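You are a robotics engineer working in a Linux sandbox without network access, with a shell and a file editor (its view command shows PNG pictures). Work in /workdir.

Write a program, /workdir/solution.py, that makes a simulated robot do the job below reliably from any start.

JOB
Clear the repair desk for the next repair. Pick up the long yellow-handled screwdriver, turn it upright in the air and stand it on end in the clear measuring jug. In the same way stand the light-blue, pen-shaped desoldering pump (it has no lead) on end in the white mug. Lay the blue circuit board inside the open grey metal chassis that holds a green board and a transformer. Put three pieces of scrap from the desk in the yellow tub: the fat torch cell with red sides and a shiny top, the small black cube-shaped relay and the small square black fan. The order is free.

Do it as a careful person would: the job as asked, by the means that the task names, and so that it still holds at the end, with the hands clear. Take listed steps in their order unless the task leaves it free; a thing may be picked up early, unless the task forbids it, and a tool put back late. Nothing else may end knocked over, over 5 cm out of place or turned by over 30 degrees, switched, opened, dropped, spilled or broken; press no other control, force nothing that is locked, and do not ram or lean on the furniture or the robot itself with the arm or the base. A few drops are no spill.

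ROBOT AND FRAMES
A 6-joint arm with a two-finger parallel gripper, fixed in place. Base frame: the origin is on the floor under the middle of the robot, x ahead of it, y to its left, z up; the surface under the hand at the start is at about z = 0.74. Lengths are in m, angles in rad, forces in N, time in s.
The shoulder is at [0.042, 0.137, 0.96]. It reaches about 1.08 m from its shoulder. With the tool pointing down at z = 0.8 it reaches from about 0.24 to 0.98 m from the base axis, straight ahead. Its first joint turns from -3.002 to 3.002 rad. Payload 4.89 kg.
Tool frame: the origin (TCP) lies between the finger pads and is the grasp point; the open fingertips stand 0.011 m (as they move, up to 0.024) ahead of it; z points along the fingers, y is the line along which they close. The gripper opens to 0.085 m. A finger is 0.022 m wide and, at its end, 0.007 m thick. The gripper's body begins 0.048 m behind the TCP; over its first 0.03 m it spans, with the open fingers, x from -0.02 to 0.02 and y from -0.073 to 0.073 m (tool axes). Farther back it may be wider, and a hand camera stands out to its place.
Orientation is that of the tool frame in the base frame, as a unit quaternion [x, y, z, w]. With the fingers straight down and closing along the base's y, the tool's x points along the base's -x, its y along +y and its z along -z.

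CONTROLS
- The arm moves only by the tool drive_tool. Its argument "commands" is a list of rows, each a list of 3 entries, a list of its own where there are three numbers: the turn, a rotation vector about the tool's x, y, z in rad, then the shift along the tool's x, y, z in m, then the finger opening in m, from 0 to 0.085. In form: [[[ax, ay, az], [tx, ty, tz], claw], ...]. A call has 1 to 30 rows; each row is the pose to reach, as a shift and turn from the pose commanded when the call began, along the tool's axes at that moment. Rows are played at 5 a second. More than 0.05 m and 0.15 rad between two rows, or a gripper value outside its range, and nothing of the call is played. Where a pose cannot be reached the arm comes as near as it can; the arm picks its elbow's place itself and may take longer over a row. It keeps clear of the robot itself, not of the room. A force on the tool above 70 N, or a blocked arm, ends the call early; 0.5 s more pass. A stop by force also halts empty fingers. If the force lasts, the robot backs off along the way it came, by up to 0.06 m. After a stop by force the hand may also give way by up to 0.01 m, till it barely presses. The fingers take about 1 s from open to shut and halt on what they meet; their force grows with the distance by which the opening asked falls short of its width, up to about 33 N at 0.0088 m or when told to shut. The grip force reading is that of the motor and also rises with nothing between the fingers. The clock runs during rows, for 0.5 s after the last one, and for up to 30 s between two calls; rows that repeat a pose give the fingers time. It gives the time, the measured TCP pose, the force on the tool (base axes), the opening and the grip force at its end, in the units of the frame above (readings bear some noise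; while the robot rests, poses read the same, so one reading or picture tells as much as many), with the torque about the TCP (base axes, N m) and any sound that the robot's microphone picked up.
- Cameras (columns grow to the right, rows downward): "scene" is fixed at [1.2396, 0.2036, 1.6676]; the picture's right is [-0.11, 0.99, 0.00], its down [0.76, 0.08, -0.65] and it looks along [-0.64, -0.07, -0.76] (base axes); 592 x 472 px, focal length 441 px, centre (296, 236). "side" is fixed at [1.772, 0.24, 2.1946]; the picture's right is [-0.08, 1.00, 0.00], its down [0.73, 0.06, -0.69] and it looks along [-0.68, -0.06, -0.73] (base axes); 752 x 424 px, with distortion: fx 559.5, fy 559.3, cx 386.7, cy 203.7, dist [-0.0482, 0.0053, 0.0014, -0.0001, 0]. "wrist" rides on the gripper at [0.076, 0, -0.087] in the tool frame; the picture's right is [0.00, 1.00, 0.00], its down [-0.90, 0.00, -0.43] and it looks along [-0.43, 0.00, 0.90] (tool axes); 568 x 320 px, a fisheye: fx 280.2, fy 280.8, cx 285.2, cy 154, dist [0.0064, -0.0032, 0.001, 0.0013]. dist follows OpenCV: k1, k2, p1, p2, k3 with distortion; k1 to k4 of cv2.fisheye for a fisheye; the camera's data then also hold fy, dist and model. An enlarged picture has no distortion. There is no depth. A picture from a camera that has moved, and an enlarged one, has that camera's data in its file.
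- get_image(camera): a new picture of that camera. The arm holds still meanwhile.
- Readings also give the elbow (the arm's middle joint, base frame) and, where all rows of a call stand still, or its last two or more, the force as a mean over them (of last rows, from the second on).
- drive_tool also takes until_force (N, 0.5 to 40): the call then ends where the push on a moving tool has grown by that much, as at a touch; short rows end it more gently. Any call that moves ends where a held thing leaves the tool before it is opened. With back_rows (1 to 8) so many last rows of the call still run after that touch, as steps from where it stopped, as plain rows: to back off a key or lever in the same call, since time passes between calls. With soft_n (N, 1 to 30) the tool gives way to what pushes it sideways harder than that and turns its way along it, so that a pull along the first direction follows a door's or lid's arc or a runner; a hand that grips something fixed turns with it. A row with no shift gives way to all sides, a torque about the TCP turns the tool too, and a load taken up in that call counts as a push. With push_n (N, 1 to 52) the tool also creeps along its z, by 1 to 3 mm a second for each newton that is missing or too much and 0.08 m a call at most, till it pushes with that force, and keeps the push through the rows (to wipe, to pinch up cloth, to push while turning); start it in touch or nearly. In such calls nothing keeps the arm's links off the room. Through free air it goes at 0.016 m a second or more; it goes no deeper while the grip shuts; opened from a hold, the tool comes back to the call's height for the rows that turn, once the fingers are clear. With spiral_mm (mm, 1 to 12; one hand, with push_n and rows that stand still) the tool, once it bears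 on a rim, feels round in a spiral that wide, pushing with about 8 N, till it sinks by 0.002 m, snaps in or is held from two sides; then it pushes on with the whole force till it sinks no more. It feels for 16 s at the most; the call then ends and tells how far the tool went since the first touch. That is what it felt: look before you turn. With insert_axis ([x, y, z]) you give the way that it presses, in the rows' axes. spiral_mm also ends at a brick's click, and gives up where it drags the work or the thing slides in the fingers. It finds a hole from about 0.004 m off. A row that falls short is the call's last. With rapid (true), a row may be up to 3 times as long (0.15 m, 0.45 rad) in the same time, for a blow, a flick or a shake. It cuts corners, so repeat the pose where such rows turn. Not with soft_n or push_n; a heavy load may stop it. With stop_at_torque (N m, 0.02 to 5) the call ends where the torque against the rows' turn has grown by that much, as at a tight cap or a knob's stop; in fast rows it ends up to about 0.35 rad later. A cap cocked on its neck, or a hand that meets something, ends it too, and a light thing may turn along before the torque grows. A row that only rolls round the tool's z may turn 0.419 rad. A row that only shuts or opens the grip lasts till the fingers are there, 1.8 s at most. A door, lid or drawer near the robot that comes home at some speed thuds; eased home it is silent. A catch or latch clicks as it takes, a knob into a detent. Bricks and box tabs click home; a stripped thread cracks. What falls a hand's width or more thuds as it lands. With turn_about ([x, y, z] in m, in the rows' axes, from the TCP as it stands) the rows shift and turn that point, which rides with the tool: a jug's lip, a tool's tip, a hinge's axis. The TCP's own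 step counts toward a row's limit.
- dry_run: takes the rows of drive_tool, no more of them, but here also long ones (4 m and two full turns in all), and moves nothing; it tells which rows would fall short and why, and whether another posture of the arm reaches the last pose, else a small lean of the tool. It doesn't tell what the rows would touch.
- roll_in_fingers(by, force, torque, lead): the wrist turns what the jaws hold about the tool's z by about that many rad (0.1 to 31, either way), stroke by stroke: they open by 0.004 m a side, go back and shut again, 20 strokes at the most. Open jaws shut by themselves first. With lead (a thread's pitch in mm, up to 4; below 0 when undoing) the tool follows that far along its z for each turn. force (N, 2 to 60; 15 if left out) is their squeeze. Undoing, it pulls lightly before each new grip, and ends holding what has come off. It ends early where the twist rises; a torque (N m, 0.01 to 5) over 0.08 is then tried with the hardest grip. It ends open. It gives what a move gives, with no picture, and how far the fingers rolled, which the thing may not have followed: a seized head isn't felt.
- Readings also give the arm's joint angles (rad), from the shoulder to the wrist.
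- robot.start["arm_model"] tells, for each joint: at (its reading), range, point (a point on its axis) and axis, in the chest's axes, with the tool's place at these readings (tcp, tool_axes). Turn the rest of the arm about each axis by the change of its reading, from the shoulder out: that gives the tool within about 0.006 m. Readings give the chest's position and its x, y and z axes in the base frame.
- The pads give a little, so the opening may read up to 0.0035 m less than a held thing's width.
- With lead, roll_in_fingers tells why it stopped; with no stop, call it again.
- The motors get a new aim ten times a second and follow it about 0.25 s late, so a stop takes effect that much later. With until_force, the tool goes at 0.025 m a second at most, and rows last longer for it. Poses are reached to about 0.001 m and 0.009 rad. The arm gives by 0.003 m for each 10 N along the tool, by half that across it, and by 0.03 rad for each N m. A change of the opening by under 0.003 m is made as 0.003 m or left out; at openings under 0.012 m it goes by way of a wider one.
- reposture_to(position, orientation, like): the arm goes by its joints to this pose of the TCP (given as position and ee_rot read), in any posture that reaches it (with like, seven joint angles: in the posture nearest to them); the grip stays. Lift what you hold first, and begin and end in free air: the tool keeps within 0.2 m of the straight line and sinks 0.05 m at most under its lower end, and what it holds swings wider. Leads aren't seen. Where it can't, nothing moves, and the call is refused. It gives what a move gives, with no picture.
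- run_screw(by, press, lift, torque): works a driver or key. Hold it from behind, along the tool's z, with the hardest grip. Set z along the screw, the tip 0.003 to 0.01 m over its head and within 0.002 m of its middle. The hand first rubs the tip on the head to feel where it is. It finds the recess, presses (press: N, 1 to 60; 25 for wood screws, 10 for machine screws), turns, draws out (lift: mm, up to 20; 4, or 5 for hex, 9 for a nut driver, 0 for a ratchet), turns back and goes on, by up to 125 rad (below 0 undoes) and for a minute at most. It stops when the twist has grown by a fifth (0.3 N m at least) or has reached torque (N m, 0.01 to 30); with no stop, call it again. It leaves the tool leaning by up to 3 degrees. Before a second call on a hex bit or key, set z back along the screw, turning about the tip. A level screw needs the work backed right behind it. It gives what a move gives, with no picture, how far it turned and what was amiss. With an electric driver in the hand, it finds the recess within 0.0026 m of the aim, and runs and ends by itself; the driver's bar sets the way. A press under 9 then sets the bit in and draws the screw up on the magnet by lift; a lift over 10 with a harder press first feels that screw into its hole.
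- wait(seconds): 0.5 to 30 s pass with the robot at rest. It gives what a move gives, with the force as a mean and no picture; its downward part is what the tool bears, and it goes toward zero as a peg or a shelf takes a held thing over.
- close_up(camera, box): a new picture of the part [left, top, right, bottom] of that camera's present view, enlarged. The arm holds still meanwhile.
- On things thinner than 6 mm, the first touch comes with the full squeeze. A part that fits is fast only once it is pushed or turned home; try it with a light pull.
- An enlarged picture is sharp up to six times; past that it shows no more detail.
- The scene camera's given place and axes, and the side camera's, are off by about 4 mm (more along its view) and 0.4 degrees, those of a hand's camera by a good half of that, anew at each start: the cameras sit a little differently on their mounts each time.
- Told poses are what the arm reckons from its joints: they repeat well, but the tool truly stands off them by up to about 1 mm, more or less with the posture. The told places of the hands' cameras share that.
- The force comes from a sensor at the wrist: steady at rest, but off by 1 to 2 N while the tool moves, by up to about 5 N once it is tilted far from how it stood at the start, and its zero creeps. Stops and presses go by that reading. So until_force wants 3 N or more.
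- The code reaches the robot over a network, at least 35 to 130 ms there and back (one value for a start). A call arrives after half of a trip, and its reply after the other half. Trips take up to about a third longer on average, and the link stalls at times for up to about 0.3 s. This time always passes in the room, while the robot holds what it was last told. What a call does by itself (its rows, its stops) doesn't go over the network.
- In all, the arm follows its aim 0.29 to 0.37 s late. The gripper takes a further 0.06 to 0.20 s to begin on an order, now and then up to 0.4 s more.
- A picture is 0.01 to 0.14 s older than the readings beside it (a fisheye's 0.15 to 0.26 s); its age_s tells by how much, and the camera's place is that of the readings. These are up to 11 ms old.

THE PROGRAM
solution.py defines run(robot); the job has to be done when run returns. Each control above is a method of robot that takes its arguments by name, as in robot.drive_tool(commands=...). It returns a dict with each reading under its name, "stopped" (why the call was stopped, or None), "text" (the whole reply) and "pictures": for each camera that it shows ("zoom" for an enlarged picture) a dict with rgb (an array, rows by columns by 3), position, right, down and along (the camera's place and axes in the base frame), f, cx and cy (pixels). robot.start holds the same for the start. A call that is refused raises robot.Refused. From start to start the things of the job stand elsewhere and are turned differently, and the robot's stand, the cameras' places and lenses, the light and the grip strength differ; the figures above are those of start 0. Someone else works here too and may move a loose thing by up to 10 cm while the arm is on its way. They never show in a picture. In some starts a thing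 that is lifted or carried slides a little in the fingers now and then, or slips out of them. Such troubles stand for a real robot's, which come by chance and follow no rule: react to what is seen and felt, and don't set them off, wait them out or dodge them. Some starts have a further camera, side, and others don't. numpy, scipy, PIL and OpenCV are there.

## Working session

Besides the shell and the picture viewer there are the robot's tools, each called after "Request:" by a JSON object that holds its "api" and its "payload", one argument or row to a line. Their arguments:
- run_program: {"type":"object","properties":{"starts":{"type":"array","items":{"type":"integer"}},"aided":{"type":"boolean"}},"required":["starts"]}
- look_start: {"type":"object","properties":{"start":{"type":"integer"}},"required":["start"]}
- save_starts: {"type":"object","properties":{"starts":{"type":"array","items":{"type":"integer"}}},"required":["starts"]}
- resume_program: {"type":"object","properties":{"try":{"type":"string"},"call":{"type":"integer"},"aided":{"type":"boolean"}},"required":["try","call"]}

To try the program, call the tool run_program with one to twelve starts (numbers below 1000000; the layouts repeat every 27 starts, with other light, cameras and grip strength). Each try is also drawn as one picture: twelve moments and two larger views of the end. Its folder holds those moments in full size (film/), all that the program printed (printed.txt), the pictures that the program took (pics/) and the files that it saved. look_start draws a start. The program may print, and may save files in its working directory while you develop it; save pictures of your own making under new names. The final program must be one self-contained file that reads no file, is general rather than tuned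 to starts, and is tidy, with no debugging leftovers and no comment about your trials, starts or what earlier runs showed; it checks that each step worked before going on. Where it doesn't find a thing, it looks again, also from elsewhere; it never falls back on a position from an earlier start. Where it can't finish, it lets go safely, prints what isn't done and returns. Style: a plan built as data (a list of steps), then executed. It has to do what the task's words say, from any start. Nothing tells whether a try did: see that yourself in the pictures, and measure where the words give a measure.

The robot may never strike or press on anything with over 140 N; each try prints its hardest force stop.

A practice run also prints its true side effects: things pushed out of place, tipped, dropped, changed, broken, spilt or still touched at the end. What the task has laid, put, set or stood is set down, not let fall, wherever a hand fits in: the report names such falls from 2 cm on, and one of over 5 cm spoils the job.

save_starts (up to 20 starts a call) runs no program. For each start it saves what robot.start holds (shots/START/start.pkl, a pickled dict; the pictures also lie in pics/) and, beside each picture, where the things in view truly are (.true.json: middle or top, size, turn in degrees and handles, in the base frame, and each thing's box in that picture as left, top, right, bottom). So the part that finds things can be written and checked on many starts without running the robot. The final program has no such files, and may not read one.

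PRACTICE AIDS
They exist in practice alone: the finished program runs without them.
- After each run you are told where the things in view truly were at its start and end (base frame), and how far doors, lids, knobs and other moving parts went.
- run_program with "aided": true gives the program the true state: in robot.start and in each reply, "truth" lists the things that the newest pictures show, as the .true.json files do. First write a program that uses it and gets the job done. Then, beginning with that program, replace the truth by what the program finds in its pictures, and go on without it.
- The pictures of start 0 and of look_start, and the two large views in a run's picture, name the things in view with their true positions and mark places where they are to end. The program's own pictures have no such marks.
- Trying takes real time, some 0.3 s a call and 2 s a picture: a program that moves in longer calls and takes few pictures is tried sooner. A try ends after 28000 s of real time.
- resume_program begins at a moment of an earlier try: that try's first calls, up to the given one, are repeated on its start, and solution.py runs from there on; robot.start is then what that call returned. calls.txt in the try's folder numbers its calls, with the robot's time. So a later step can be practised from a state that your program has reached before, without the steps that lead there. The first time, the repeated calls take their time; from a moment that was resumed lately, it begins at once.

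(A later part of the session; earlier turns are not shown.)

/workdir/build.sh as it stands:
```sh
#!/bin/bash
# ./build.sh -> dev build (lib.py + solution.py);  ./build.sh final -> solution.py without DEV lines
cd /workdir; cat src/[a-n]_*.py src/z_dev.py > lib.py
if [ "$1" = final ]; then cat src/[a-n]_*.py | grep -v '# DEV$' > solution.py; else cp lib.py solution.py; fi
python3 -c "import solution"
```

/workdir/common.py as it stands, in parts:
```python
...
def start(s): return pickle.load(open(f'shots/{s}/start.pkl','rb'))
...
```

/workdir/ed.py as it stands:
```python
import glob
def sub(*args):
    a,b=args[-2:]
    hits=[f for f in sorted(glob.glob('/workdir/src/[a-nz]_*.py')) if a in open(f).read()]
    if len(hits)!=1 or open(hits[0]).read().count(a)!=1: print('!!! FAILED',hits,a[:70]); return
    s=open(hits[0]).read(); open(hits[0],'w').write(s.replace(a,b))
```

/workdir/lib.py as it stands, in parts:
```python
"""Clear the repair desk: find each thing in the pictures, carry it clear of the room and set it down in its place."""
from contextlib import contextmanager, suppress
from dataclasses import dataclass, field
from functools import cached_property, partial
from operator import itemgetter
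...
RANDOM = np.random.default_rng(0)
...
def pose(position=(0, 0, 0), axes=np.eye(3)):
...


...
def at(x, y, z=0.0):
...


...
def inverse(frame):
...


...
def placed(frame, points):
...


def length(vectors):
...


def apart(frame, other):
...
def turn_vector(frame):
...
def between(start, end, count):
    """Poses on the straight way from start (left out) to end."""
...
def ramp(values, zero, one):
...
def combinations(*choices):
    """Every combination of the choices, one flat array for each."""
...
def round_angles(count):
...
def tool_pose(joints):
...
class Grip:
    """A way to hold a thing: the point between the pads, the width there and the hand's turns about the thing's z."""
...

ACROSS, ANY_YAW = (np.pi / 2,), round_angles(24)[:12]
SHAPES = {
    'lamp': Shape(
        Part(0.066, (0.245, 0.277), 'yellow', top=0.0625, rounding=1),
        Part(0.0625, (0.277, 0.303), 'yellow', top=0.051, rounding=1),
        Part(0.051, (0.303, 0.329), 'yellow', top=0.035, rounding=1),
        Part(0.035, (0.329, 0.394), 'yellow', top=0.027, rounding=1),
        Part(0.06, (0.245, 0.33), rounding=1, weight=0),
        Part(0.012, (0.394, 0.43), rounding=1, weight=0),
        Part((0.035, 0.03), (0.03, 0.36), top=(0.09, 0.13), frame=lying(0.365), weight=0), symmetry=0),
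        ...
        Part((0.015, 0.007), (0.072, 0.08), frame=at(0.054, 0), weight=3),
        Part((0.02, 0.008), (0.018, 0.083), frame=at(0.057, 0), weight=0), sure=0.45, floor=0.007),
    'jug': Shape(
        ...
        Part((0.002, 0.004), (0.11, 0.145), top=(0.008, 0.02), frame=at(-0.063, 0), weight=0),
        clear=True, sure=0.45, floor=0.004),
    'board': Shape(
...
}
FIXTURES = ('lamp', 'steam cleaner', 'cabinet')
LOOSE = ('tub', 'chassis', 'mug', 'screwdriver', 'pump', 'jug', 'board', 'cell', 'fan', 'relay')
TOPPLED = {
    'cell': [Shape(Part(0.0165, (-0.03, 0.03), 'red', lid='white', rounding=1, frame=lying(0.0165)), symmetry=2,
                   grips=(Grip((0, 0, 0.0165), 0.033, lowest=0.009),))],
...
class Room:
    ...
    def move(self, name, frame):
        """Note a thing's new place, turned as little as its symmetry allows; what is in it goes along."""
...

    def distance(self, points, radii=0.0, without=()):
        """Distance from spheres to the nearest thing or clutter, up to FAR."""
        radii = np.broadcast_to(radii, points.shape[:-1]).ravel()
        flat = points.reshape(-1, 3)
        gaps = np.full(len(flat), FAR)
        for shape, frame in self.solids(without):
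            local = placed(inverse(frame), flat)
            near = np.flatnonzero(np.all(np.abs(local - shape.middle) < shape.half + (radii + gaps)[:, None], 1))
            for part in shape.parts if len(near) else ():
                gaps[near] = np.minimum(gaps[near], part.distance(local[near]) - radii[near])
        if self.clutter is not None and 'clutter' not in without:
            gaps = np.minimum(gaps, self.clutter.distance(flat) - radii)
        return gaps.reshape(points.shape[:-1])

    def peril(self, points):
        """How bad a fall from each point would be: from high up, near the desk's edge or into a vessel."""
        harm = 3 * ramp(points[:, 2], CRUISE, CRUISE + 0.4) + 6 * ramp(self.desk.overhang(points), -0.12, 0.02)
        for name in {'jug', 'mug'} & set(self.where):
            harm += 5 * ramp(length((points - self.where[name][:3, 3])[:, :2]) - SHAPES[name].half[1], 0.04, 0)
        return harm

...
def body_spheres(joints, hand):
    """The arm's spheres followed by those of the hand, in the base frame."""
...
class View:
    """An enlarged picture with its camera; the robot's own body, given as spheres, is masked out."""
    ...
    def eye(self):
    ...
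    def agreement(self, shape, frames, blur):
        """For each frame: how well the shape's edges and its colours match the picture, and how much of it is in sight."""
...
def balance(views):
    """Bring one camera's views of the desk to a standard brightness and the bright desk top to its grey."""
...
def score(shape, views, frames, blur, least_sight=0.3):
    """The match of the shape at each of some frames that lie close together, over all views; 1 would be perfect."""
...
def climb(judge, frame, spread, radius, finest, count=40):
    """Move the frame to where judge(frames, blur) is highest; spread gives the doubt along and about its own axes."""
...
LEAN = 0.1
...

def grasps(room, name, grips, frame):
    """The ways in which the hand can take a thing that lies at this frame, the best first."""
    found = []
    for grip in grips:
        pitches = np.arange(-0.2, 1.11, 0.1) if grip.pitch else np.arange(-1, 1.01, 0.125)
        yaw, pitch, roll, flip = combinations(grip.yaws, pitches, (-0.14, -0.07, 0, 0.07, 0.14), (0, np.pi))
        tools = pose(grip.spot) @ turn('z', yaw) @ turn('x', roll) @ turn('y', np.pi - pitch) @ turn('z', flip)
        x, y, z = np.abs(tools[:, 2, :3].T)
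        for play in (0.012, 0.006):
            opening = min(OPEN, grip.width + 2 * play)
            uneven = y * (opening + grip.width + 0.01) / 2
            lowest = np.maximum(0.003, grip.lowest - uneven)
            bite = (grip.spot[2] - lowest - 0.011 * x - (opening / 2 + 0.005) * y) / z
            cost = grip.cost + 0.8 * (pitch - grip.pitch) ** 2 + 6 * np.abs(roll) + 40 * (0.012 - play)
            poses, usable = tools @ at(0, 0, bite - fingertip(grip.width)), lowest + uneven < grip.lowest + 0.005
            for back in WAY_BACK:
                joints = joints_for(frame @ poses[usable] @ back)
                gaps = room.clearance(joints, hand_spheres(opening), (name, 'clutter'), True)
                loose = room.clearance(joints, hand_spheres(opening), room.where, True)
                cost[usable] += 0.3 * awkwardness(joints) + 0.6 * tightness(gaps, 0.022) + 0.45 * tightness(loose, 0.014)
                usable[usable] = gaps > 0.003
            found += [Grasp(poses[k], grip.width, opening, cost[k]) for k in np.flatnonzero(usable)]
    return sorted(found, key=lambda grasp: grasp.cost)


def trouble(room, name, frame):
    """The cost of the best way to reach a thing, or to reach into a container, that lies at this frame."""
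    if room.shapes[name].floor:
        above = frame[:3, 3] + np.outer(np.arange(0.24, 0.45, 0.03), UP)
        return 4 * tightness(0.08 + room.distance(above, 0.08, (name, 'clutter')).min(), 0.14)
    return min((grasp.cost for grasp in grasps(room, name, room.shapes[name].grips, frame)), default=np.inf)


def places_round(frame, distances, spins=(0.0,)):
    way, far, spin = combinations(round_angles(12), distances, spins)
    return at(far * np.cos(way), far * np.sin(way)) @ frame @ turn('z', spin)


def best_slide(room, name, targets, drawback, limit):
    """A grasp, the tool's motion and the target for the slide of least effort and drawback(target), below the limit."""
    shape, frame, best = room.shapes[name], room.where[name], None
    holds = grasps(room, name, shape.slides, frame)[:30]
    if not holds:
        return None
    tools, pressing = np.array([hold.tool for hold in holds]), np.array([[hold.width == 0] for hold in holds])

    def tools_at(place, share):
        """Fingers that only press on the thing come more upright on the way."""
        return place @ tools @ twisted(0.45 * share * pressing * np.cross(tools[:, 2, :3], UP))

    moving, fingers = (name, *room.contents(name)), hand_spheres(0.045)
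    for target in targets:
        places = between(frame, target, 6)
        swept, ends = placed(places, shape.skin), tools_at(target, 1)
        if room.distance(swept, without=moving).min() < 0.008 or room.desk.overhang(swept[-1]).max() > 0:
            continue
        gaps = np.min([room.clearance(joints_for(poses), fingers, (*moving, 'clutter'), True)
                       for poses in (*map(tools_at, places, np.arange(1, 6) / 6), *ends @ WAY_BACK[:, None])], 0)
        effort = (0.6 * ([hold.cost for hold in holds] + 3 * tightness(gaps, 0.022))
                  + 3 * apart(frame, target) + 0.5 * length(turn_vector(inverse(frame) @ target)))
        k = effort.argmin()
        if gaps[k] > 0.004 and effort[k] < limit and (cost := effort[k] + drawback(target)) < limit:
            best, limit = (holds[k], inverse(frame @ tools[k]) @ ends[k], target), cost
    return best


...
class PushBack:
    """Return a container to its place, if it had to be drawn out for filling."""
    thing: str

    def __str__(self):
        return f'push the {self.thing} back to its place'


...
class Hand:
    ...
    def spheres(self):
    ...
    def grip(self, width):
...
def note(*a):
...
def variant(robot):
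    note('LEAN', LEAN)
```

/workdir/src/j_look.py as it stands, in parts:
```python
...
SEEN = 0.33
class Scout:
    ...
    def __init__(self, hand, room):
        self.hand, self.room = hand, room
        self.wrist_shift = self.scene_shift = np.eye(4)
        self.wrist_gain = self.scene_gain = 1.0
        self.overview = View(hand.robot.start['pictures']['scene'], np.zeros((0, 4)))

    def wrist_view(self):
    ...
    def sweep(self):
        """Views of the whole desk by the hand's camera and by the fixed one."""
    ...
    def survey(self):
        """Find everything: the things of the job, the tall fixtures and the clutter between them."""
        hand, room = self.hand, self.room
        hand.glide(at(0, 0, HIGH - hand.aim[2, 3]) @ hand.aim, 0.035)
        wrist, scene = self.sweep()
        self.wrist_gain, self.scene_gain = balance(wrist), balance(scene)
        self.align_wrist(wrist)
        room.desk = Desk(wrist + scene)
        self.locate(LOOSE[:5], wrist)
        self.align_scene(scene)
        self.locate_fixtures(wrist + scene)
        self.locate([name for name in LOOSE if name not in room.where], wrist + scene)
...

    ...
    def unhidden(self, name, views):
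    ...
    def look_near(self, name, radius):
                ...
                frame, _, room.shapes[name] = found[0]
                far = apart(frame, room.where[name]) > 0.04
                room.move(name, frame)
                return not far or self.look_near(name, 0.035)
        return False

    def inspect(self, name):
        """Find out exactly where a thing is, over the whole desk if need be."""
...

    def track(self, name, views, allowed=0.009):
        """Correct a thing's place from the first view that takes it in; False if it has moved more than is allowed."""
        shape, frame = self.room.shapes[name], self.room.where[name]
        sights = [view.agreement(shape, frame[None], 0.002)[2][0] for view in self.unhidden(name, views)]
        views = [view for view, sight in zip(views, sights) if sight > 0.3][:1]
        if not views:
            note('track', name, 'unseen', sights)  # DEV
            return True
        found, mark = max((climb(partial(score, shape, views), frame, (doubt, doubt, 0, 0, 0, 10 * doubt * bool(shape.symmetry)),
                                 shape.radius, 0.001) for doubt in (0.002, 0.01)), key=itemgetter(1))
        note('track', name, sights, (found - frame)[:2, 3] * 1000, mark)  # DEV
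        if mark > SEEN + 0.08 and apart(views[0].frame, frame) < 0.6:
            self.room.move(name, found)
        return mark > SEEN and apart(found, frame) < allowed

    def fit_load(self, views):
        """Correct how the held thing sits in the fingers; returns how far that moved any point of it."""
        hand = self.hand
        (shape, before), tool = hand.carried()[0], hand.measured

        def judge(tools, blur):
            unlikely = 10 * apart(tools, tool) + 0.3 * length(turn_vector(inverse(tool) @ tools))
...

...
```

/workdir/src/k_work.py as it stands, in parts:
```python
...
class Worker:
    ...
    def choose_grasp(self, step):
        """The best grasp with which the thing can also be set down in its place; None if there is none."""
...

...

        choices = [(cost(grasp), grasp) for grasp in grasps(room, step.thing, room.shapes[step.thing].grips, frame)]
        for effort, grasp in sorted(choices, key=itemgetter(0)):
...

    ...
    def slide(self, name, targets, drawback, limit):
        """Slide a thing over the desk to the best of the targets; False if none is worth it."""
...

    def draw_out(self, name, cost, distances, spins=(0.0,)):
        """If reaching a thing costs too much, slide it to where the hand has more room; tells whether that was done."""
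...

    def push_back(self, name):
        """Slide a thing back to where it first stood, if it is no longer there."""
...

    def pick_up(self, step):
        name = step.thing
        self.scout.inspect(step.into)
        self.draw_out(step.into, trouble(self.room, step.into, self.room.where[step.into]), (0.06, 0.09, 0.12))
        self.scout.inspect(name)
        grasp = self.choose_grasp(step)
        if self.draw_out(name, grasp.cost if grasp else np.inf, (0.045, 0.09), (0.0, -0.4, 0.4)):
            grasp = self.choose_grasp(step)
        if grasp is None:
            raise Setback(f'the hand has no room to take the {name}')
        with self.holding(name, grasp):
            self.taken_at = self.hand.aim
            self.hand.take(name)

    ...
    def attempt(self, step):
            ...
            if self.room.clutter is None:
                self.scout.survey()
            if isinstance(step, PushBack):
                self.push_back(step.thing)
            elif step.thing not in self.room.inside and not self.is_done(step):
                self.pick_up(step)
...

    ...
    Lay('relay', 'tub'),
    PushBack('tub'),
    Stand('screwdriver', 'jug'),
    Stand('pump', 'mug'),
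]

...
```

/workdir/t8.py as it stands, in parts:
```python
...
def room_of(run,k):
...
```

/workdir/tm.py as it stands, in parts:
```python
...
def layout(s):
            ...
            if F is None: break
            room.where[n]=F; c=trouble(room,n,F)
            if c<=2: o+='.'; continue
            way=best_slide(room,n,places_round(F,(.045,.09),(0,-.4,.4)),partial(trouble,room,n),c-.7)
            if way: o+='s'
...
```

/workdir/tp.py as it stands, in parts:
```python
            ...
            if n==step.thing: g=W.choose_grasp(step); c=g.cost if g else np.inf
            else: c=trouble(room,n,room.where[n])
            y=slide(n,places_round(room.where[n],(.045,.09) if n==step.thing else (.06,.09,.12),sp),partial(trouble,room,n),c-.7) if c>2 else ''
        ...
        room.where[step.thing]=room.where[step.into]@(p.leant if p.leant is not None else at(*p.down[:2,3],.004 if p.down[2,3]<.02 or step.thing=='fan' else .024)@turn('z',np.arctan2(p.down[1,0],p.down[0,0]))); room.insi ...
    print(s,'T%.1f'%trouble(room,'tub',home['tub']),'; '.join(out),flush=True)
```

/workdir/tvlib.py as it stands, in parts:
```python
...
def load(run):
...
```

View /workdir/v/a.png

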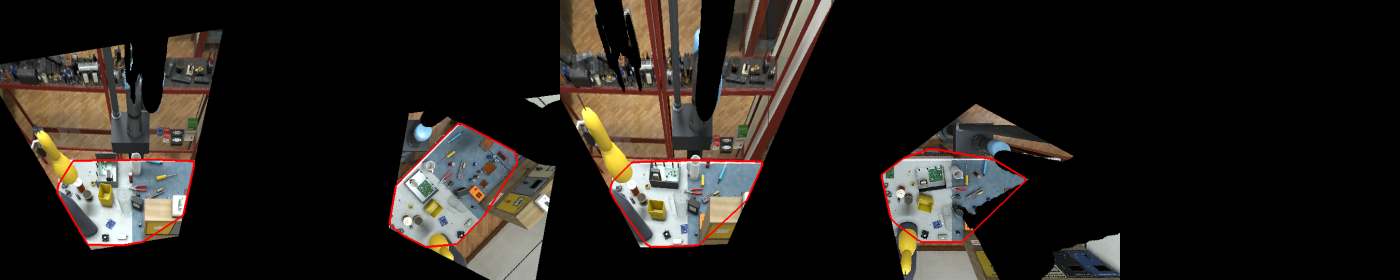

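```bash
cd /workdir && cat > tmp.py <<'E'
from ed import sub
sub("from contextlib import contextmanager, suppress\n","from contextlib import contextmanager, suppress\nfrom copy import copy\n")
sub("""        self.overview = View(hand.robot.start['pictures']['scene'], np.zeros((0, 4)))
""","""        self.overview = View(hand.robot.start['pictures']['scene'], body_spheres(hand.joints, hand.spheres()))
        balance([self.overview])
""")
sub("""        wrist, scene = self.sweep()
        self.wrist_gain, self.scene_gain =""","""        room.where, self.wrist_shift, self.scene_shift = {}, np.eye(4), np.eye(4)
        wrist, scene = self.sweep()
        self.wrist_gain, self.scene_gain =""")
sub("""                self.scout.survey()
""","""                self.scout.survey()
                if len(self.room.where) < len(SHAPES):
                    self.scout.survey()
""")
sub("""                far = apart(frame, room.where[name]) > 0.04
                room.move(name, frame)
""","""                far = apart(frame, room.where[name]) > 0.04
                room.move(name, pose(frame[:3, 3], room.where[name][:3, :3]) if name in VESSELS and not far else frame)
""")
s=open('src/j_look.py').read(); a=s.index("    def track("); b=s.index("    def fit_load")
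open('src/j_look.py','w').write(s[:a]+'''    def track(self, name, views, allowed=0.009):
        """Correct a thing's place from the views that take it in; False if it has moved more than is allowed."""
        shape, frame = self.room.shapes[name], self.room.where[name]
        views = [view for view in self.unhidden(name, views) if view.agreement(shape, frame[None], 0.002)[2] > 0.3]
        spread = np.array([1, 1, 0, 0, 0, 10 * bool(shape.symmetry)])

        def judge(view, frames, blur):
            return score(shape, [view], frames, blur) - 3 * apart(frames, frame)

        for view in views:
            found, mark = max((climb(partial(judge, view), frame, doubt * spread, shape.radius, 0.001)
                               for doubt in (0.002, 0.004, 0.01)), key=itemgetter(1))
            note('track', name, [len(views)], (found - frame)[:2, 3] * 1000, mark)  # DEV
            if mark > SEEN and apart(found, frame) < allowed:
                if mark > SEEN + 0.07 and apart(view.frame, frame) < 0.6:
                    self.room.move(name, found)
                return True
        note('track', name, 'unseen' * (not views), [0], [0], 1)  # DEV
        return not views

'''+s[b:])
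sub("""FIXTURES = ('lamp', 'steam cleaner', 'cabinet')
""","""FIXTURES = ('lamp', 'steam cleaner', 'cabinet')
VESSELS = ('jug', 'mug')
FLAT = ('board', 'fan', 'relay')
""")
sub("for name in {'jug', 'mug'} & set(self.where):","for name in set(VESSELS) & set(self.where):")
sub("""ACROSS, ANY_YAW =""",'''def by_rim(radius, height):
    """Grips on the wall of a round vessel, away from its handle."""
    return [Grip((radius * np.cos(way), radius * np.sin(way), height - 0.008), 0.004, (way + np.pi / 2,), height - 0.02)
            for way in np.radians((-120, -60, 60, 120))]


ACROSS, ANY_YAW =''')
sub("weight=0), sure=0.45, floor=0.007),","weight=0),\n        sure=0.45, floor=0.007, slides=by_rim(0.037, 0.095)),")
sub("clear=True, sure=0.45, floor=0.004),","clear=True, sure=0.45, floor=0.004, slides=by_rim(0.057, 0.145)),")
sub("""    def distance(self, points, radii=0.0, without=()):""",'''    def supposing(self, name, frame):
        """The room as it would be with a thing at another place."""
        room = copy(self)
        room.where = dict(self.where)
        room.move(name, frame)
        return room

    def distance(self, points, radii=0.0, without=()):''')
sub('''def grasps(room, name, grips, frame):
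    """The ways in which the hand can take a thing that lies at this frame, the best first."""
    found = []
''','''def grasps(room, name, grips):
    """The ways in which the hand can take a thing by these grips, the best first."""
    frame, found = room.where[name], []
''')
sub('''def trouble(room, name, frame):
    """The cost of the best way to reach a thing, or to reach into a container, that lies at this frame."""
    if room.shapes[name].floor:
        above = frame[:3, 3] +''','''def trouble(room, name):
    """The cost of the best way to reach a thing, or to reach into a container."""
    if room.shapes[name].floor:
        above = room.where[name][:3, 3] +''')
sub("grasps(room, name, room.shapes[name].grips, frame))","grasps(room, name, room.shapes[name].grips))")
sub("grasps(room, name, shape.slides, frame)","grasps(room, name, shape.slides)")
sub("room.shapes[step.thing].grips, frame)]","room.shapes[step.thing].grips)]")
sub("""    way, far, spin = combinations(round_angles(12), distances, spins)
""","""    way, far, spin = combinations(round_angles(12), distances, spins)
    way = way + RANDOM.uniform(-0.2, 0.2, len(way))
""")
sub("""room.distance(swept, without=moving).min() < 0.008 or""","""room.distance(swept, without=moving + FLAT).min() < 0.006 or""")
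sub("""                  + 3 * apart(frame, target) + 0.5 * length(turn_vector(inverse(frame) @ target)))
""","""                  + 3 * apart(frame, target) + 0.5 * length(turn_vector(inverse(frame) @ target))
                  + 0.03 * (room.distance(swept, without=moving) < 0.008).sum())
""")
s=open('src/k_work.py').read(); a=s.index("    def draw_out("); b=s.index("    def push_back")
open('src/k_work.py','w').write(s[:a]+'''    def make_room(self, name, cost, moved):
        """If reaching a thing costs too much, slide it or one beside it; tells whether that was done."""
        room = self.room
        choices = ((0.06, 0.09, 0.12),) if room.shapes[moved].floor else ((0.045, 0.09), (0.0, -0.4, 0.4))
        return cost > 2 and self.slide(moved, places_round(room.where[moved], *choices),
                                       lambda frame: trouble(room.supposing(moved, frame), name), cost - 0.7)

'''+s[b:])
s=open('src/k_work.py').read(); a=s.index("    def pick_up("); b=s.index("        if grasp is None:")
open('src/k_work.py','w').write(s[:a]+'''    def pick_up(self, step):
        room, name = self.room, step.thing
        self.scout.inspect(step.into)
        self.make_room(step.into, trouble(room, step.into), step.into)
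        self.scout.inspect(name)
        grasp = self.choose_grasp(step)
        beside = [other for other, frame in room.where.items()
                  if room.shapes[other].floor and apart(frame, room.where[name]) < 0.3]
        for moved in (name, *beside):
            if self.make_room(name, grasp.cost - 3 * (moved != name) if grasp else np.inf, moved):
                grasp = self.choose_grasp(step)
'''+s[b:])
sub("""    PushBack('tub'),
""","""    PushBack('tub'),
    PushBack('jug'),
    PushBack('mug'),
""")
sub("Return a container to its place, if it had to be drawn out for filling.","Return a container to its place, if it had to be slid aside.")
E
python3 tmp.py && ./build.sh && cat > t10.py <<'E'
from t8 import *
m=json.load(open('runs/019_start39/meta.json'))
for k in (33,34,35,36,37):
    T=tool_pose(np.array(m[k]['joints'])); t=[t for t in m[k]['truth'] if 'fan' in t['name']]; F=np.array(m[k]['where']['fan'])
    print(k,t,F[:3,3].round(3),np.degrees(np.arctan2(F[1,0],F[0,0])).round()); print((inverse(F)@T)[:3].round(3).T.tolist())
E
OMP_NUM_THREADS=1 python3 t10.py; grep -E '#3[1-6] ' runs/019_start39/log.txt | cut -c1-140
```

```text
33 [{'name': 'salvaged fan', 'centre': [0.898, 0.449, 0.75], 'size': [0.06, 0.06, 0.02], 'yaw': -66.0, 'tilt': 0, 'foot_top_z': [0.74, 0.76]}, {'name': 'second salvaged fan rotor', 'centre': [0.898, 0.449, 0.751], 'moves': 'turns', 'axis': [0.0, 0.0, 1.0], 'pivot': [0.898, 0.449, 0.75], 'now': -0.0, 'shut_open': [0.0, 360.0]}] [0.897 0.448 0.74 ] 25.0
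[[0.032, 0.969, -0.244], [0.99, 0.004, 0.143], [0.14, -0.246, -0.959], [-0.012, 0.021, 0.099]]
34 [{'name': 'salvaged fan', 'centre': [0.898, 0.449, 0.75], 'size': [0.06, 0.06, 0.02], 'yaw': -66.0, 'tilt': 0, 'foot_top_z': [0.74, 0.76]}, {'name': 'second salvaged fan rotor', 'centre': [0.898, 0.449, 0.751], 'moves': 'turns', 'axis': [0.0, 0.0, 1.0], 'pivot': [0.898, 0.449, 0.75], 'now': -0.0, 'shut_open': [0.0, 360.0]}] [0.898 0.448 0.74 ] 24.0
[[0.03, 0.97, -0.243], [0.99, 0.005, 0.143], [0.14, -0.245, -0.959], [-0.007, 0.013, 0.061]]
35 [{'name': 'salvaged fan', 'centre': [0.898, 0.449, 0.75], 'size': [0.06, 0.06, 0.02], 'yaw': -66.0, 'tilt': 0, 'foot_top_z': [0.74, 0.76]}, {'name': 'second salvaged fan rotor', 'centre': [0.898, 0.449, 0.751], 'moves': 'turns', 'axis': [0.0, 0.0, 1.0], 'pivot': [0.898, 0.449, 0.75], 'now': -0.0, 'shut_open': [0.0, 360.0]}] [0.898 0.448 0.74 ] 24.0
[[0.038, 0.969, -0.243], [0.99, -0.004, 0.141], [0.135, -0.246, -0.96], [-0.004, 0.005, 0.032]]
36 [{'name': 'salvaged fan', 'centre': [0.911, 0.456, 0.75], 'size': [0.06, 0.06, 0.02], 'yaw': -67.0, 'tilt': 0, 'foot_top_z': [0.74, 0.76]}, {'name': 'second salvaged fan rotor', 'centre': [0.911, 0.456, 0.751], 'moves': 'turns', 'axis': [0.0, 0.0, 1.0], 'pivot': [0.911, 0.456, 0.75], 'now': -2.0, 'shut_open': [0.0, 360.0]}] [0.898 0.448 0.74 ] 24.0
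[[-0.868, 0.471, 0.158], [0.413, 0.861, -0.296], [-0.275, -0.192, -0.942], [-0.182, -0.026, 0.26]]
37 [{'name': 'salvaged fan', 'centre': [0.911, 0.456, 0.75], 'size': [0.06, 0.06, 0.02], 'yaw': -67.0, 'tilt': 0, 'foot_top_z': [0.74, 0.76]}, {'name': 'second salvaged fan rotor', 'centre': [0.911, 0.456, 0.751], 'moves': 'turns', 'axis': [0.0, 0.0, 1.0], 'pivot': [0.911, 0.456, 0.75], 'now': -2.0, 'shut_open': [0.0, 360.0]}] [0.898 0.448 0.74 ] 24.0
[[-0.797, -0.596, -0.099], [-0.573, 0.797, -0.189], [0.192, -0.094, -0.977], [-0.046, 0.015, 0.27]]
54 #31 near fan 2 [[[0.897 0.449] 0.552]]
55 #32 near fan 1 [[[0.897 0.448] 0.636]]
57 #32   grasp [-0.245 0.140 -0.959] 0.083 1.982 1.379
57 #33 track fan [1.000] [1.294 -0.778] 0.606
57 #34 track fan [1.000] [-0.034 0.106] 0.585
57 #35 track fan [1.000] [-0.091 0.274] 0.508
57 #35 stop 181.2 stopped in row 2: the held thing left the tool; the commanded pose is  [0.300 0.600 1.800] [0.894 0.452 0.774] 0.042
57 #35 shut fan 0.042 [1.000 0.400 2.200]
57 #35 SETBACK 188.1 the fingers did not close on the fan
58 #36 near tub 1 [[[0.691 0.275] 0.691]]
```

```bash
cd /workdir && cat > tmp.py <<'E'
from ed import sub
sub("""            cost = grip.cost + 0.8 * (pitch - grip.pitch) ** 2 + 6 * np.abs(roll) + 40 * (0.012 - play)
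""","""            cost = (grip.cost + 0.8 * (pitch - grip.pitch) ** 2 + 6 * np.abs(roll) + 40 * (0.012 - play)
                    + 2 * ramp(uneven, 0.007, 0.011))
""")
E
python3 tmp.py; ./build.sh; python3 - <<'E'
s=open('/workdir/tm.py').read(); a=s.index("            room.where[n]=F; c=")
s=s[:a]+'''            room.where=dict(room.at_first); room.where[n]=F; c=trouble(room,n); x=''
            for mv in (n,*[b for b,f in room.where.items() if SHAPES[b].floor and apart(f,F)<.3]):
                cc=c-3*(mv!=n)
                if cc>2:
                    ch=((0.06, 0.09, 0.12),) if SHAPES[mv].floor else ((0.045, 0.09), (0.0, -0.4, 0.4))
                    t=time.time(); way=best_slide(room,mv,places_round(room.where[mv],*ch),lambda f:trouble(room.supposing(mv,f),n),cc-.7)
                    if time.time()-t>25: x+='T%d'%(time.time()-t)
                    if way: room.move(mv,way[2]); c=trouble(room,n); x+='s' if mv==n else '[%s]'%mv
            o+=x+('X' if c>9 else str(int(c)) if c>2.5 else '' if x else '.')
        room.where=dict(room.at_first)
        if set(o)-{'.'}: out.append(n[:2]+' '+o)
    print(s,'c' if room.clutter else '-',' | '.join(out),flush=True)
'''
open('/workdir/tm.py','w').write(s)
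s=open('/workdir/tp.py').read()
s=s.replace("trouble(room,n,room.where[n])","trouble(room,n)").replace("partial(trouble,room,n)","lambda f:trouble(room.supposing(n,f),n)").replace("trouble(room,'tub',home['tub'])","trouble(room.supposing('tub',home['tub']),'tub')")
open('/workdir/tp.py','w').write(s)
E
cat > t10.py <<'E'
from t8 import *
for run,k in (('019_start106',25),('018_start79',26),('015_start52',24)):
  room,m=room_of(run,k); n='tub'; c=trouble(room,n)
  for i in range(3):
    t=time.time(); w=best_slide(room,n,places_round(room.where[n],(.06,.09,.12)),lambda f:trouble(room.supposing(n,f),n),c-.7)
    print(run,round(c,1),w and ((w[2]-room.where[n])[:2,3].round(3),trouble(room.supposing(n,w[2]),n),room.distance(placed(between(room.where[n],w[2],12),SHAPES[n].skin),without=(n,)).min()),time.time()-t)
E
OMP_NUM_THREADS=1 python3 t10.py
(OMP_NUM_THREADS=1 python3 tm.py 0 2 board,fan,relay,cell 10 > o1.txt 2>&1 & OMP_NUM_THREADS=1 python3 tm.py 1 2 board,fan,relay,cell 10 > o2.txt 2>&1; wait); sort -n o1.txt o2.txt
```

```text
019_start106 3.9 (array([-0.01 ,  0.059]), np.float64(1.4221700526992764), np.float64(0.0)) 0.9811327457427979
019_start106 3.9 (array([-0.021,  0.056]), np.float64(1.5314387252199517), np.float64(0.0)) 0.7818269729614258
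019_start106 3.9 None 0.739185094833374
018_start79 3.9 (array([-0.053,  0.029]), np.float64(2.346868320998213), np.float64(0.006244776047727427)) 0.8223161697387695
018_start79 3.9 (array([-0.033,  0.084]), np.float64(0.6932657815412516), np.float64(-0.006206896551724)) 0.8210058212280273
018_start79 3.9 (array([-0.032,  0.084]), np.float64(0.6849002018845852), np.float64(-0.005511470737367179)) 0.7954902648925781
015_start52 3.9 (array([-0.078,  0.045]), np.float64(1.4427928204113145), np.float64(-0.0006363451512175328)) 0.9387688636779785
015_start52 3.9 (array([-0.076,  0.048]), np.float64(1.3805526102343477), np.float64(-0.004166875572623825)) 1.0447382926940918
015_start52 3.9 (array([-0.04 ,  0.113]), np.float64(0.1832742899453706), np.float64(-0.0031109267490198877)) 0.8874776363372803
0 c fa ....s....s
1 c bo s.ssssssss
2 c re ...[jug]......
3 c re .ss.......
4 c re ......s..s
5 c bo .s.s..ss3..
6 c bo .3.s7.s.ss | fa .s...sss.s | re 3.........
7 c bo .ss.s.ss.. | re .........s
8 c 
9 c re ..s....ss.
10 c bo s.s.....s6. | fa ..s....... | re .........s
11 c bo .s........
12 c bo ........s. | fa ..s......s | re .........s
13 - 
14 c bo .........s
15 c fa ...ss....s
16 c re s.....s...
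17 c re ....s...s.
18 - bo ...s...... | ce XX........
19 c bo ..s....... | re ....[jug].....
20 - 
21 c bo .....s.s.. | fa sX[jug][jug]ss3[jug].s3.
22 - fa ....sss...
23 - 
24 - fa ....s.s..s
25 c re ..s....s..
26 c bo ..s[tub]..s.ss | fa ....s.....
```

```bash
cd /workdir && cat > tmp.py <<'E'
from ed import sub
sub("+ 0.03 * (room.distance(swept","+ 0.015 * (room.distance(swept")
sub("""        self.make_room(step.into, trouble(room, step.into), step.into)
""","""        for _ in range(3):
            self.make_room(step.into, trouble(room, step.into), step.into)
""")
E
python3 tmp.py; ./build.sh; cat > t10.py <<'E'
from tm import *
for s,n,k in ((18,'cell',0),(18,'cell',1),(21,'fan',1)):
    room=layout(s); rng=np.random.default_rng(s)
    for i in range(k+1): F=moved(room,n,rng)
    room.where[n]=F; b='mug' if s==18 else 'jug'
    print(F[:2,3],room.at_first[n][:2,3],room.where[b][:2,3],room.where[b][:2,0],[round(g.cost,1) for g in grasps(room,b,SHAPES[b].slides)[:3]])
    print(trouble(room.supposing(b,at(5,5)),n))
    for T in places_round(room.where[b],(.06,.12)):
        print('%.3f/%s/%.1f'%(room.distance(placed(between(room.where[b],T,6),SHAPES[b].skin),without=(b,)).min(),'y' if best_slide(room,b,[T],lambda f:0,99) else 'n',trouble(room.supposing(b,T),n)),end=' ')
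    print()
E
OMP_NUM_THREADS=1 python3 t10.py; grep -n -E 'close_up' runs/019_start75/calls.txt | sed -n 29,35p | cut -c1-120
```

```text
[ 0.36577582 -0.0778373 ] [ 0.276 -0.084] [ 0.361 -0.076] [0.98162718 0.190809  ] [np.float64(0.0), np.float64(0.0), np.float64(0.0)]
0.04404236231354276
-0.013/n/1.4 -0.012/n/0.0 -0.013/n/1.2 -0.013/n/0.0 -0.015/n/0.3 -0.014/n/0.0 -0.010/n/0.1 -0.009/n/0.0 -0.012/n/0.1 -0.009/n/0.0 -0.011/n/0.8 -0.009/n/0.0 -0.014/n/0.3 -0.009/n/0.0 -0.009/n/inf -0.014/n/0.1 -0.013/n/0.5 -0.013/n/0.0 -0.014/n/0.5 -0.012/n/0.1 -0.012/n/0.7 -0.013/n/0.0 -0.011/n/1.2 -0.011/n/0.0 
[ 0.35789951 -0.06928053] [ 0.276 -0.084] [ 0.361 -0.076] [0.98162718 0.190809  ] [np.float64(0.0), np.float64(0.0), np.float64(0.0)]
0.05018342102238404
-0.010/n/0.8 -0.010/n/0.1 -0.012/n/1.1 -0.011/n/0.1 -0.014/n/0.7 -0.014/n/0.1 -0.012/n/0.3 -0.010/n/0.1 -0.012/n/0.4 -0.011/n/0.1 -0.011/n/inf -0.011/n/0.1 -0.014/n/0.4 -0.016/n/0.1 -0.011/n/1.1 -0.014/n/0.1 -0.013/n/0.3 -0.008/n/0.1 -0.013/n/0.5 -0.008/n/0.1 -0.012/n/0.4 -0.008/n/0.1 -0.011/n/0.4 -0.009/n/0.1 
[0.90714716 0.4381375 ] [0.906 0.497] [0.741 0.443] [ 0.64278761 -0.76604444] [np.float64(0.0), np.float64(0.0), np.float64(0.0)]
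inf
0.013/y/inf -0.019/n/inf 0.024/y/inf -0.001/y/inf 0.042/y/inf 0.006/y/inf 0.057/y/inf 0.026/y/inf 0.060/y/inf 0.046/y/inf 0.060/y/inf 0.060/y/inf 0.060/y/inf 0.028/y/inf 0.052/y/inf -0.001/n/inf 0.050/y/inf 0.006/n/inf 0.060/y/inf 0.018/y/inf 0.046/y/inf 0.012/y/inf 0.017/y/inf -0.040/n/inf 
64:64 177.8 s close_up
68:68 186.8 s close_up
70:70 192.2 s close_up
73:73 201.5 s close_up
75:75 205.2 s close_up
78:78 213.7 s close_up
80:80 217.5 s close_up
```

```bash
cd /workdir && cat > tmp.py <<'E'
from ed import sub
sub("""    return min((grasp.cost for grasp in grasps(room, name, room.shapes[name].grips)), default=np.inf)
""","""    for grips, detour in ((room.shapes[name].grips, 0), (room.shapes[name].slides, 9)):
        if found := grasps(room, name, grips):
            return found[0].cost + detour
    return np.inf
""")
s=open('src/k_work.py').read(); a=s.index("        beside = [other"); b=s.index("        if grasp is None:")
open('src/k_work.py','w').write(s[:a]+'''        cost = trouble(room, name)
        beside = [other for other, frame in room.where.items()
                  if room.shapes[other].floor and apart(frame, room.where[name]) < 0.3]
        if (self.make_room(name, grasp.cost if grasp else np.inf, name)
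                or any(self.make_room(name, cost - 3, other) for other in beside)):
            grasp = self.choose_grasp(step)
'''+s[b:])
sub("""    note('LEAN', LEAN)""","""    note('LEAN', LEAN)
    if 'scene' not in robot.start.get('pictures', {}):
        a = robot.get_image(camera='scene'); b = robot.get_image(camera='wrist'); w = robot.wait(seconds=0.5)
        robot.start = {**robot.start, **w, 'pictures': {**a['pictures'], **b['pictures']}}""")
E
python3 tmp.py; ./build.sh
```

```text
(no output)
```

Request:
{"api": "resume_program", "payload": {
  "try": "019_start75",
  "call": 80,
  "aided": true
}}

```text
start 75: the program ran to its end; ended at 949 s after 354 calls; force stops 0; side effects: none; picture: runs/023_start75/film.png
truly, at the start (base frame, m): red torch cell middle [0.047, 0.549, 0.771], turned 45.0 degrees; flat cell tub middle [0.554, 0.336, 0.78], turned -49.0 degrees; blunt flat screwdriver middle [0.169, 0.401, 0.75], turned -48.0 degrees; jug top [0.741, 0.443, 0.744], turned -50.0 degrees; desoldering pump middle [-0.001, 0.43, 0.75], turned -75.0 degrees; test mug top [0.262, 0.262, 0.747], turned -45.0 degrees; circuit board middle [0.864, 0.216, 0.747], turned -48.0 degrees; open receiver chassis middle [0.456, 0.124, 0.772], turned -37.0 degrees; relay middle [0.68, 0.651, 0.752], turned -49.0 degrees; salvaged fan middle [0.906, 0.497, 0.75], turned 13.0 degrees; test mug middle [0.274, 0.249, 0.787], turned -45.0 degrees; pliers middle [0.342, 0.376, 0.748], turned -45.0 degrees; stubby screwdriver middle [0.417, 0.417, 0.756], turned -35.0 degrees; remote tester power switch middle [0.449, 0.464, 0.771], turned to -0.0 degrees (shut 0.0, open 44.0); open-backed remote power button middle [0.336, 0.517, 0.764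], slid to -0.0 (shut 0.0, open 0.003); remote tester middle [0.474, 0.509, 0.777], turned -70.0 degrees
truly, at the end (base frame, m): red torch cell middle [0.525, 0.354, 0.775], turned -31.0 degrees; flat cell tub middle [0.554, 0.336, 0.78], turned -49.0 degrees; blunt flat screwdriver middle [0.689, 0.458, 0.844], turned -23.0 degrees; jug top [0.726, 0.441, 0.744], turned -47.0 degrees; desoldering pump middle [0.264, 0.287, 0.837], turned -97.0 degrees; circuit board middle [0.485, 0.042, 0.751], turned 56.0 degrees; open receiver chassis middle [0.456, 0.124, 0.772], turned -37.0 degrees; relay middle [0.564, 0.329, 0.776], turned 165.0 degrees; salvaged fan middle [0.566, 0.326, 0.754], turned -21.0 degrees; blue torch cell middle [0.141, 0.806, 0.771], turned -45.0 degrees; relay middle [0.212, 0.665, 0.752], turned -25.0 degrees; medium capacitor middle [0.286, 0.704, 0.76], turned -45.0 degrees; small motor middle [0.18, 0.859, 0.761], turned -45.0 degrees; large capacitor middle [0.332, 0.672, 0.762], turned -45.0 degrees; yellow penlight cell middle [0.22, 0.552, 0.759], turned -107.0 degrees; test probe middle [0.117, 0.923, 0.766], turned -135.0 degrees
truly, parts that move: remote tester power switch turns from 0 (shut) to 44 (open) degrees: -0 at the start, -0 to -0 on the way, -0 at the end; open-backed remote power button slides from 0 (shut) to 3 (open) mm: -0 at the start, -0 to -0 on the way, -0 at the end; yellow clamp lamp top switch turns from 0 (shut) to 44 (open) degrees: -0 at the start, -0 to -0 on the way, -0 at the end; capacitor tester test button slides from 0 (shut) to 3 (open) mm: -0 at the start, -0 to -0 on the way, -0 at the end; bench power supply power switch turns from 0 (shut) to 44 (open) degrees: -0 at the start, -0 to -0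 on the way, -0 at the end; bench power supply voltage knob turns from -90 (shut) to 90 (open) degrees: -90 at the start, -90 to -90 on the way, -90 at the end; second salvaged fan rotor turns from 0 (shut) to 360 (open) degrees: -0 at the start, -1 to 0.1 on the way, -0.8 at the end; capacitor discharger discharge button slides from 0 (shut) to 3 (open) mm: -0 at the start, -0 to -0 on the way, -0 at the end
Not done: put the board in the chassis (the board is not to be found).
```

```bash
cd /workdir; python3 lg.py 023_75 | grep -v 'board' | cut -c1-150
```

```text
== 023_start75 lean 0.100 fa541 ce594 re645 sc750 pu803
#-1 stop 226.3 the arm fell short [1.000 .400 -.500] [.608 .383 1.205] .085
#15 cabinet [.532 .859] .447 2.348
#15 cand fan [[[.857 .421] .369] [[.401 .432] .185] [[.741 .114] .163]]
#31 cabinet [.531 .858] .457 2.349
#31 cand fan [[[.857 .420] .336] [[.400 .434] .194] [[.741 .112] .163]]
#53 near fan 1 [[[.859 .421] .472]]
#54 near fan 2 [[[.858 .420] .497]]
#54 SLIDE jug inf .000 [-.100 .066]
#57 slid [1.900 -1.600 3.4]
#58 near jug 1 [[[.640 .515] .494] [[.466 .502] .238]]
#61 track fan [1] [-.144 -.271] .418
#61 stop 486.5 row 5: the held thing left the tool [-1.000 -1.700 .500] [.825 .413 .801] .010
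#61 SETBACK 488.1 the fan slipped out of the fingers
#85 load relay [-1.095 -.519 2.107] [-.022 -.011 -.007] .445 .397 .022
#89 near jug 1 [[[.640 .511] .443]]
#90 near jug 2 [[[.640 .511] .459]]
#90 SLIDE jug inf .000 [.096 -.070]
#93 slid [-2.400 1.200 5.7]
#95 near jug 1 [[[.724 .440] .439]]
#96 near jug 2 [[[.724 .439] .403]]
#104 load screwdriver [1.630 .436 -2.339] [.003 -.003 -.031] .634 .409 .024
#104 track jug [1] [1.877 2.144] .428
#113 load pump [.752 1.485 -.522] [-.018 .001 -.049] .734 .645 .019
#115 load pump [1.315 -1.644 -.814] [-.002 .021 -.001] .558 .346 .019
#115 track mug [2] [2.681 -1.824] .338
#118 near chassis 1 [[[.454 .123] .466]]
```

```bash
cd /workdir && cp -r src bak/src_ctx6_1
```

```text
(no output)
```

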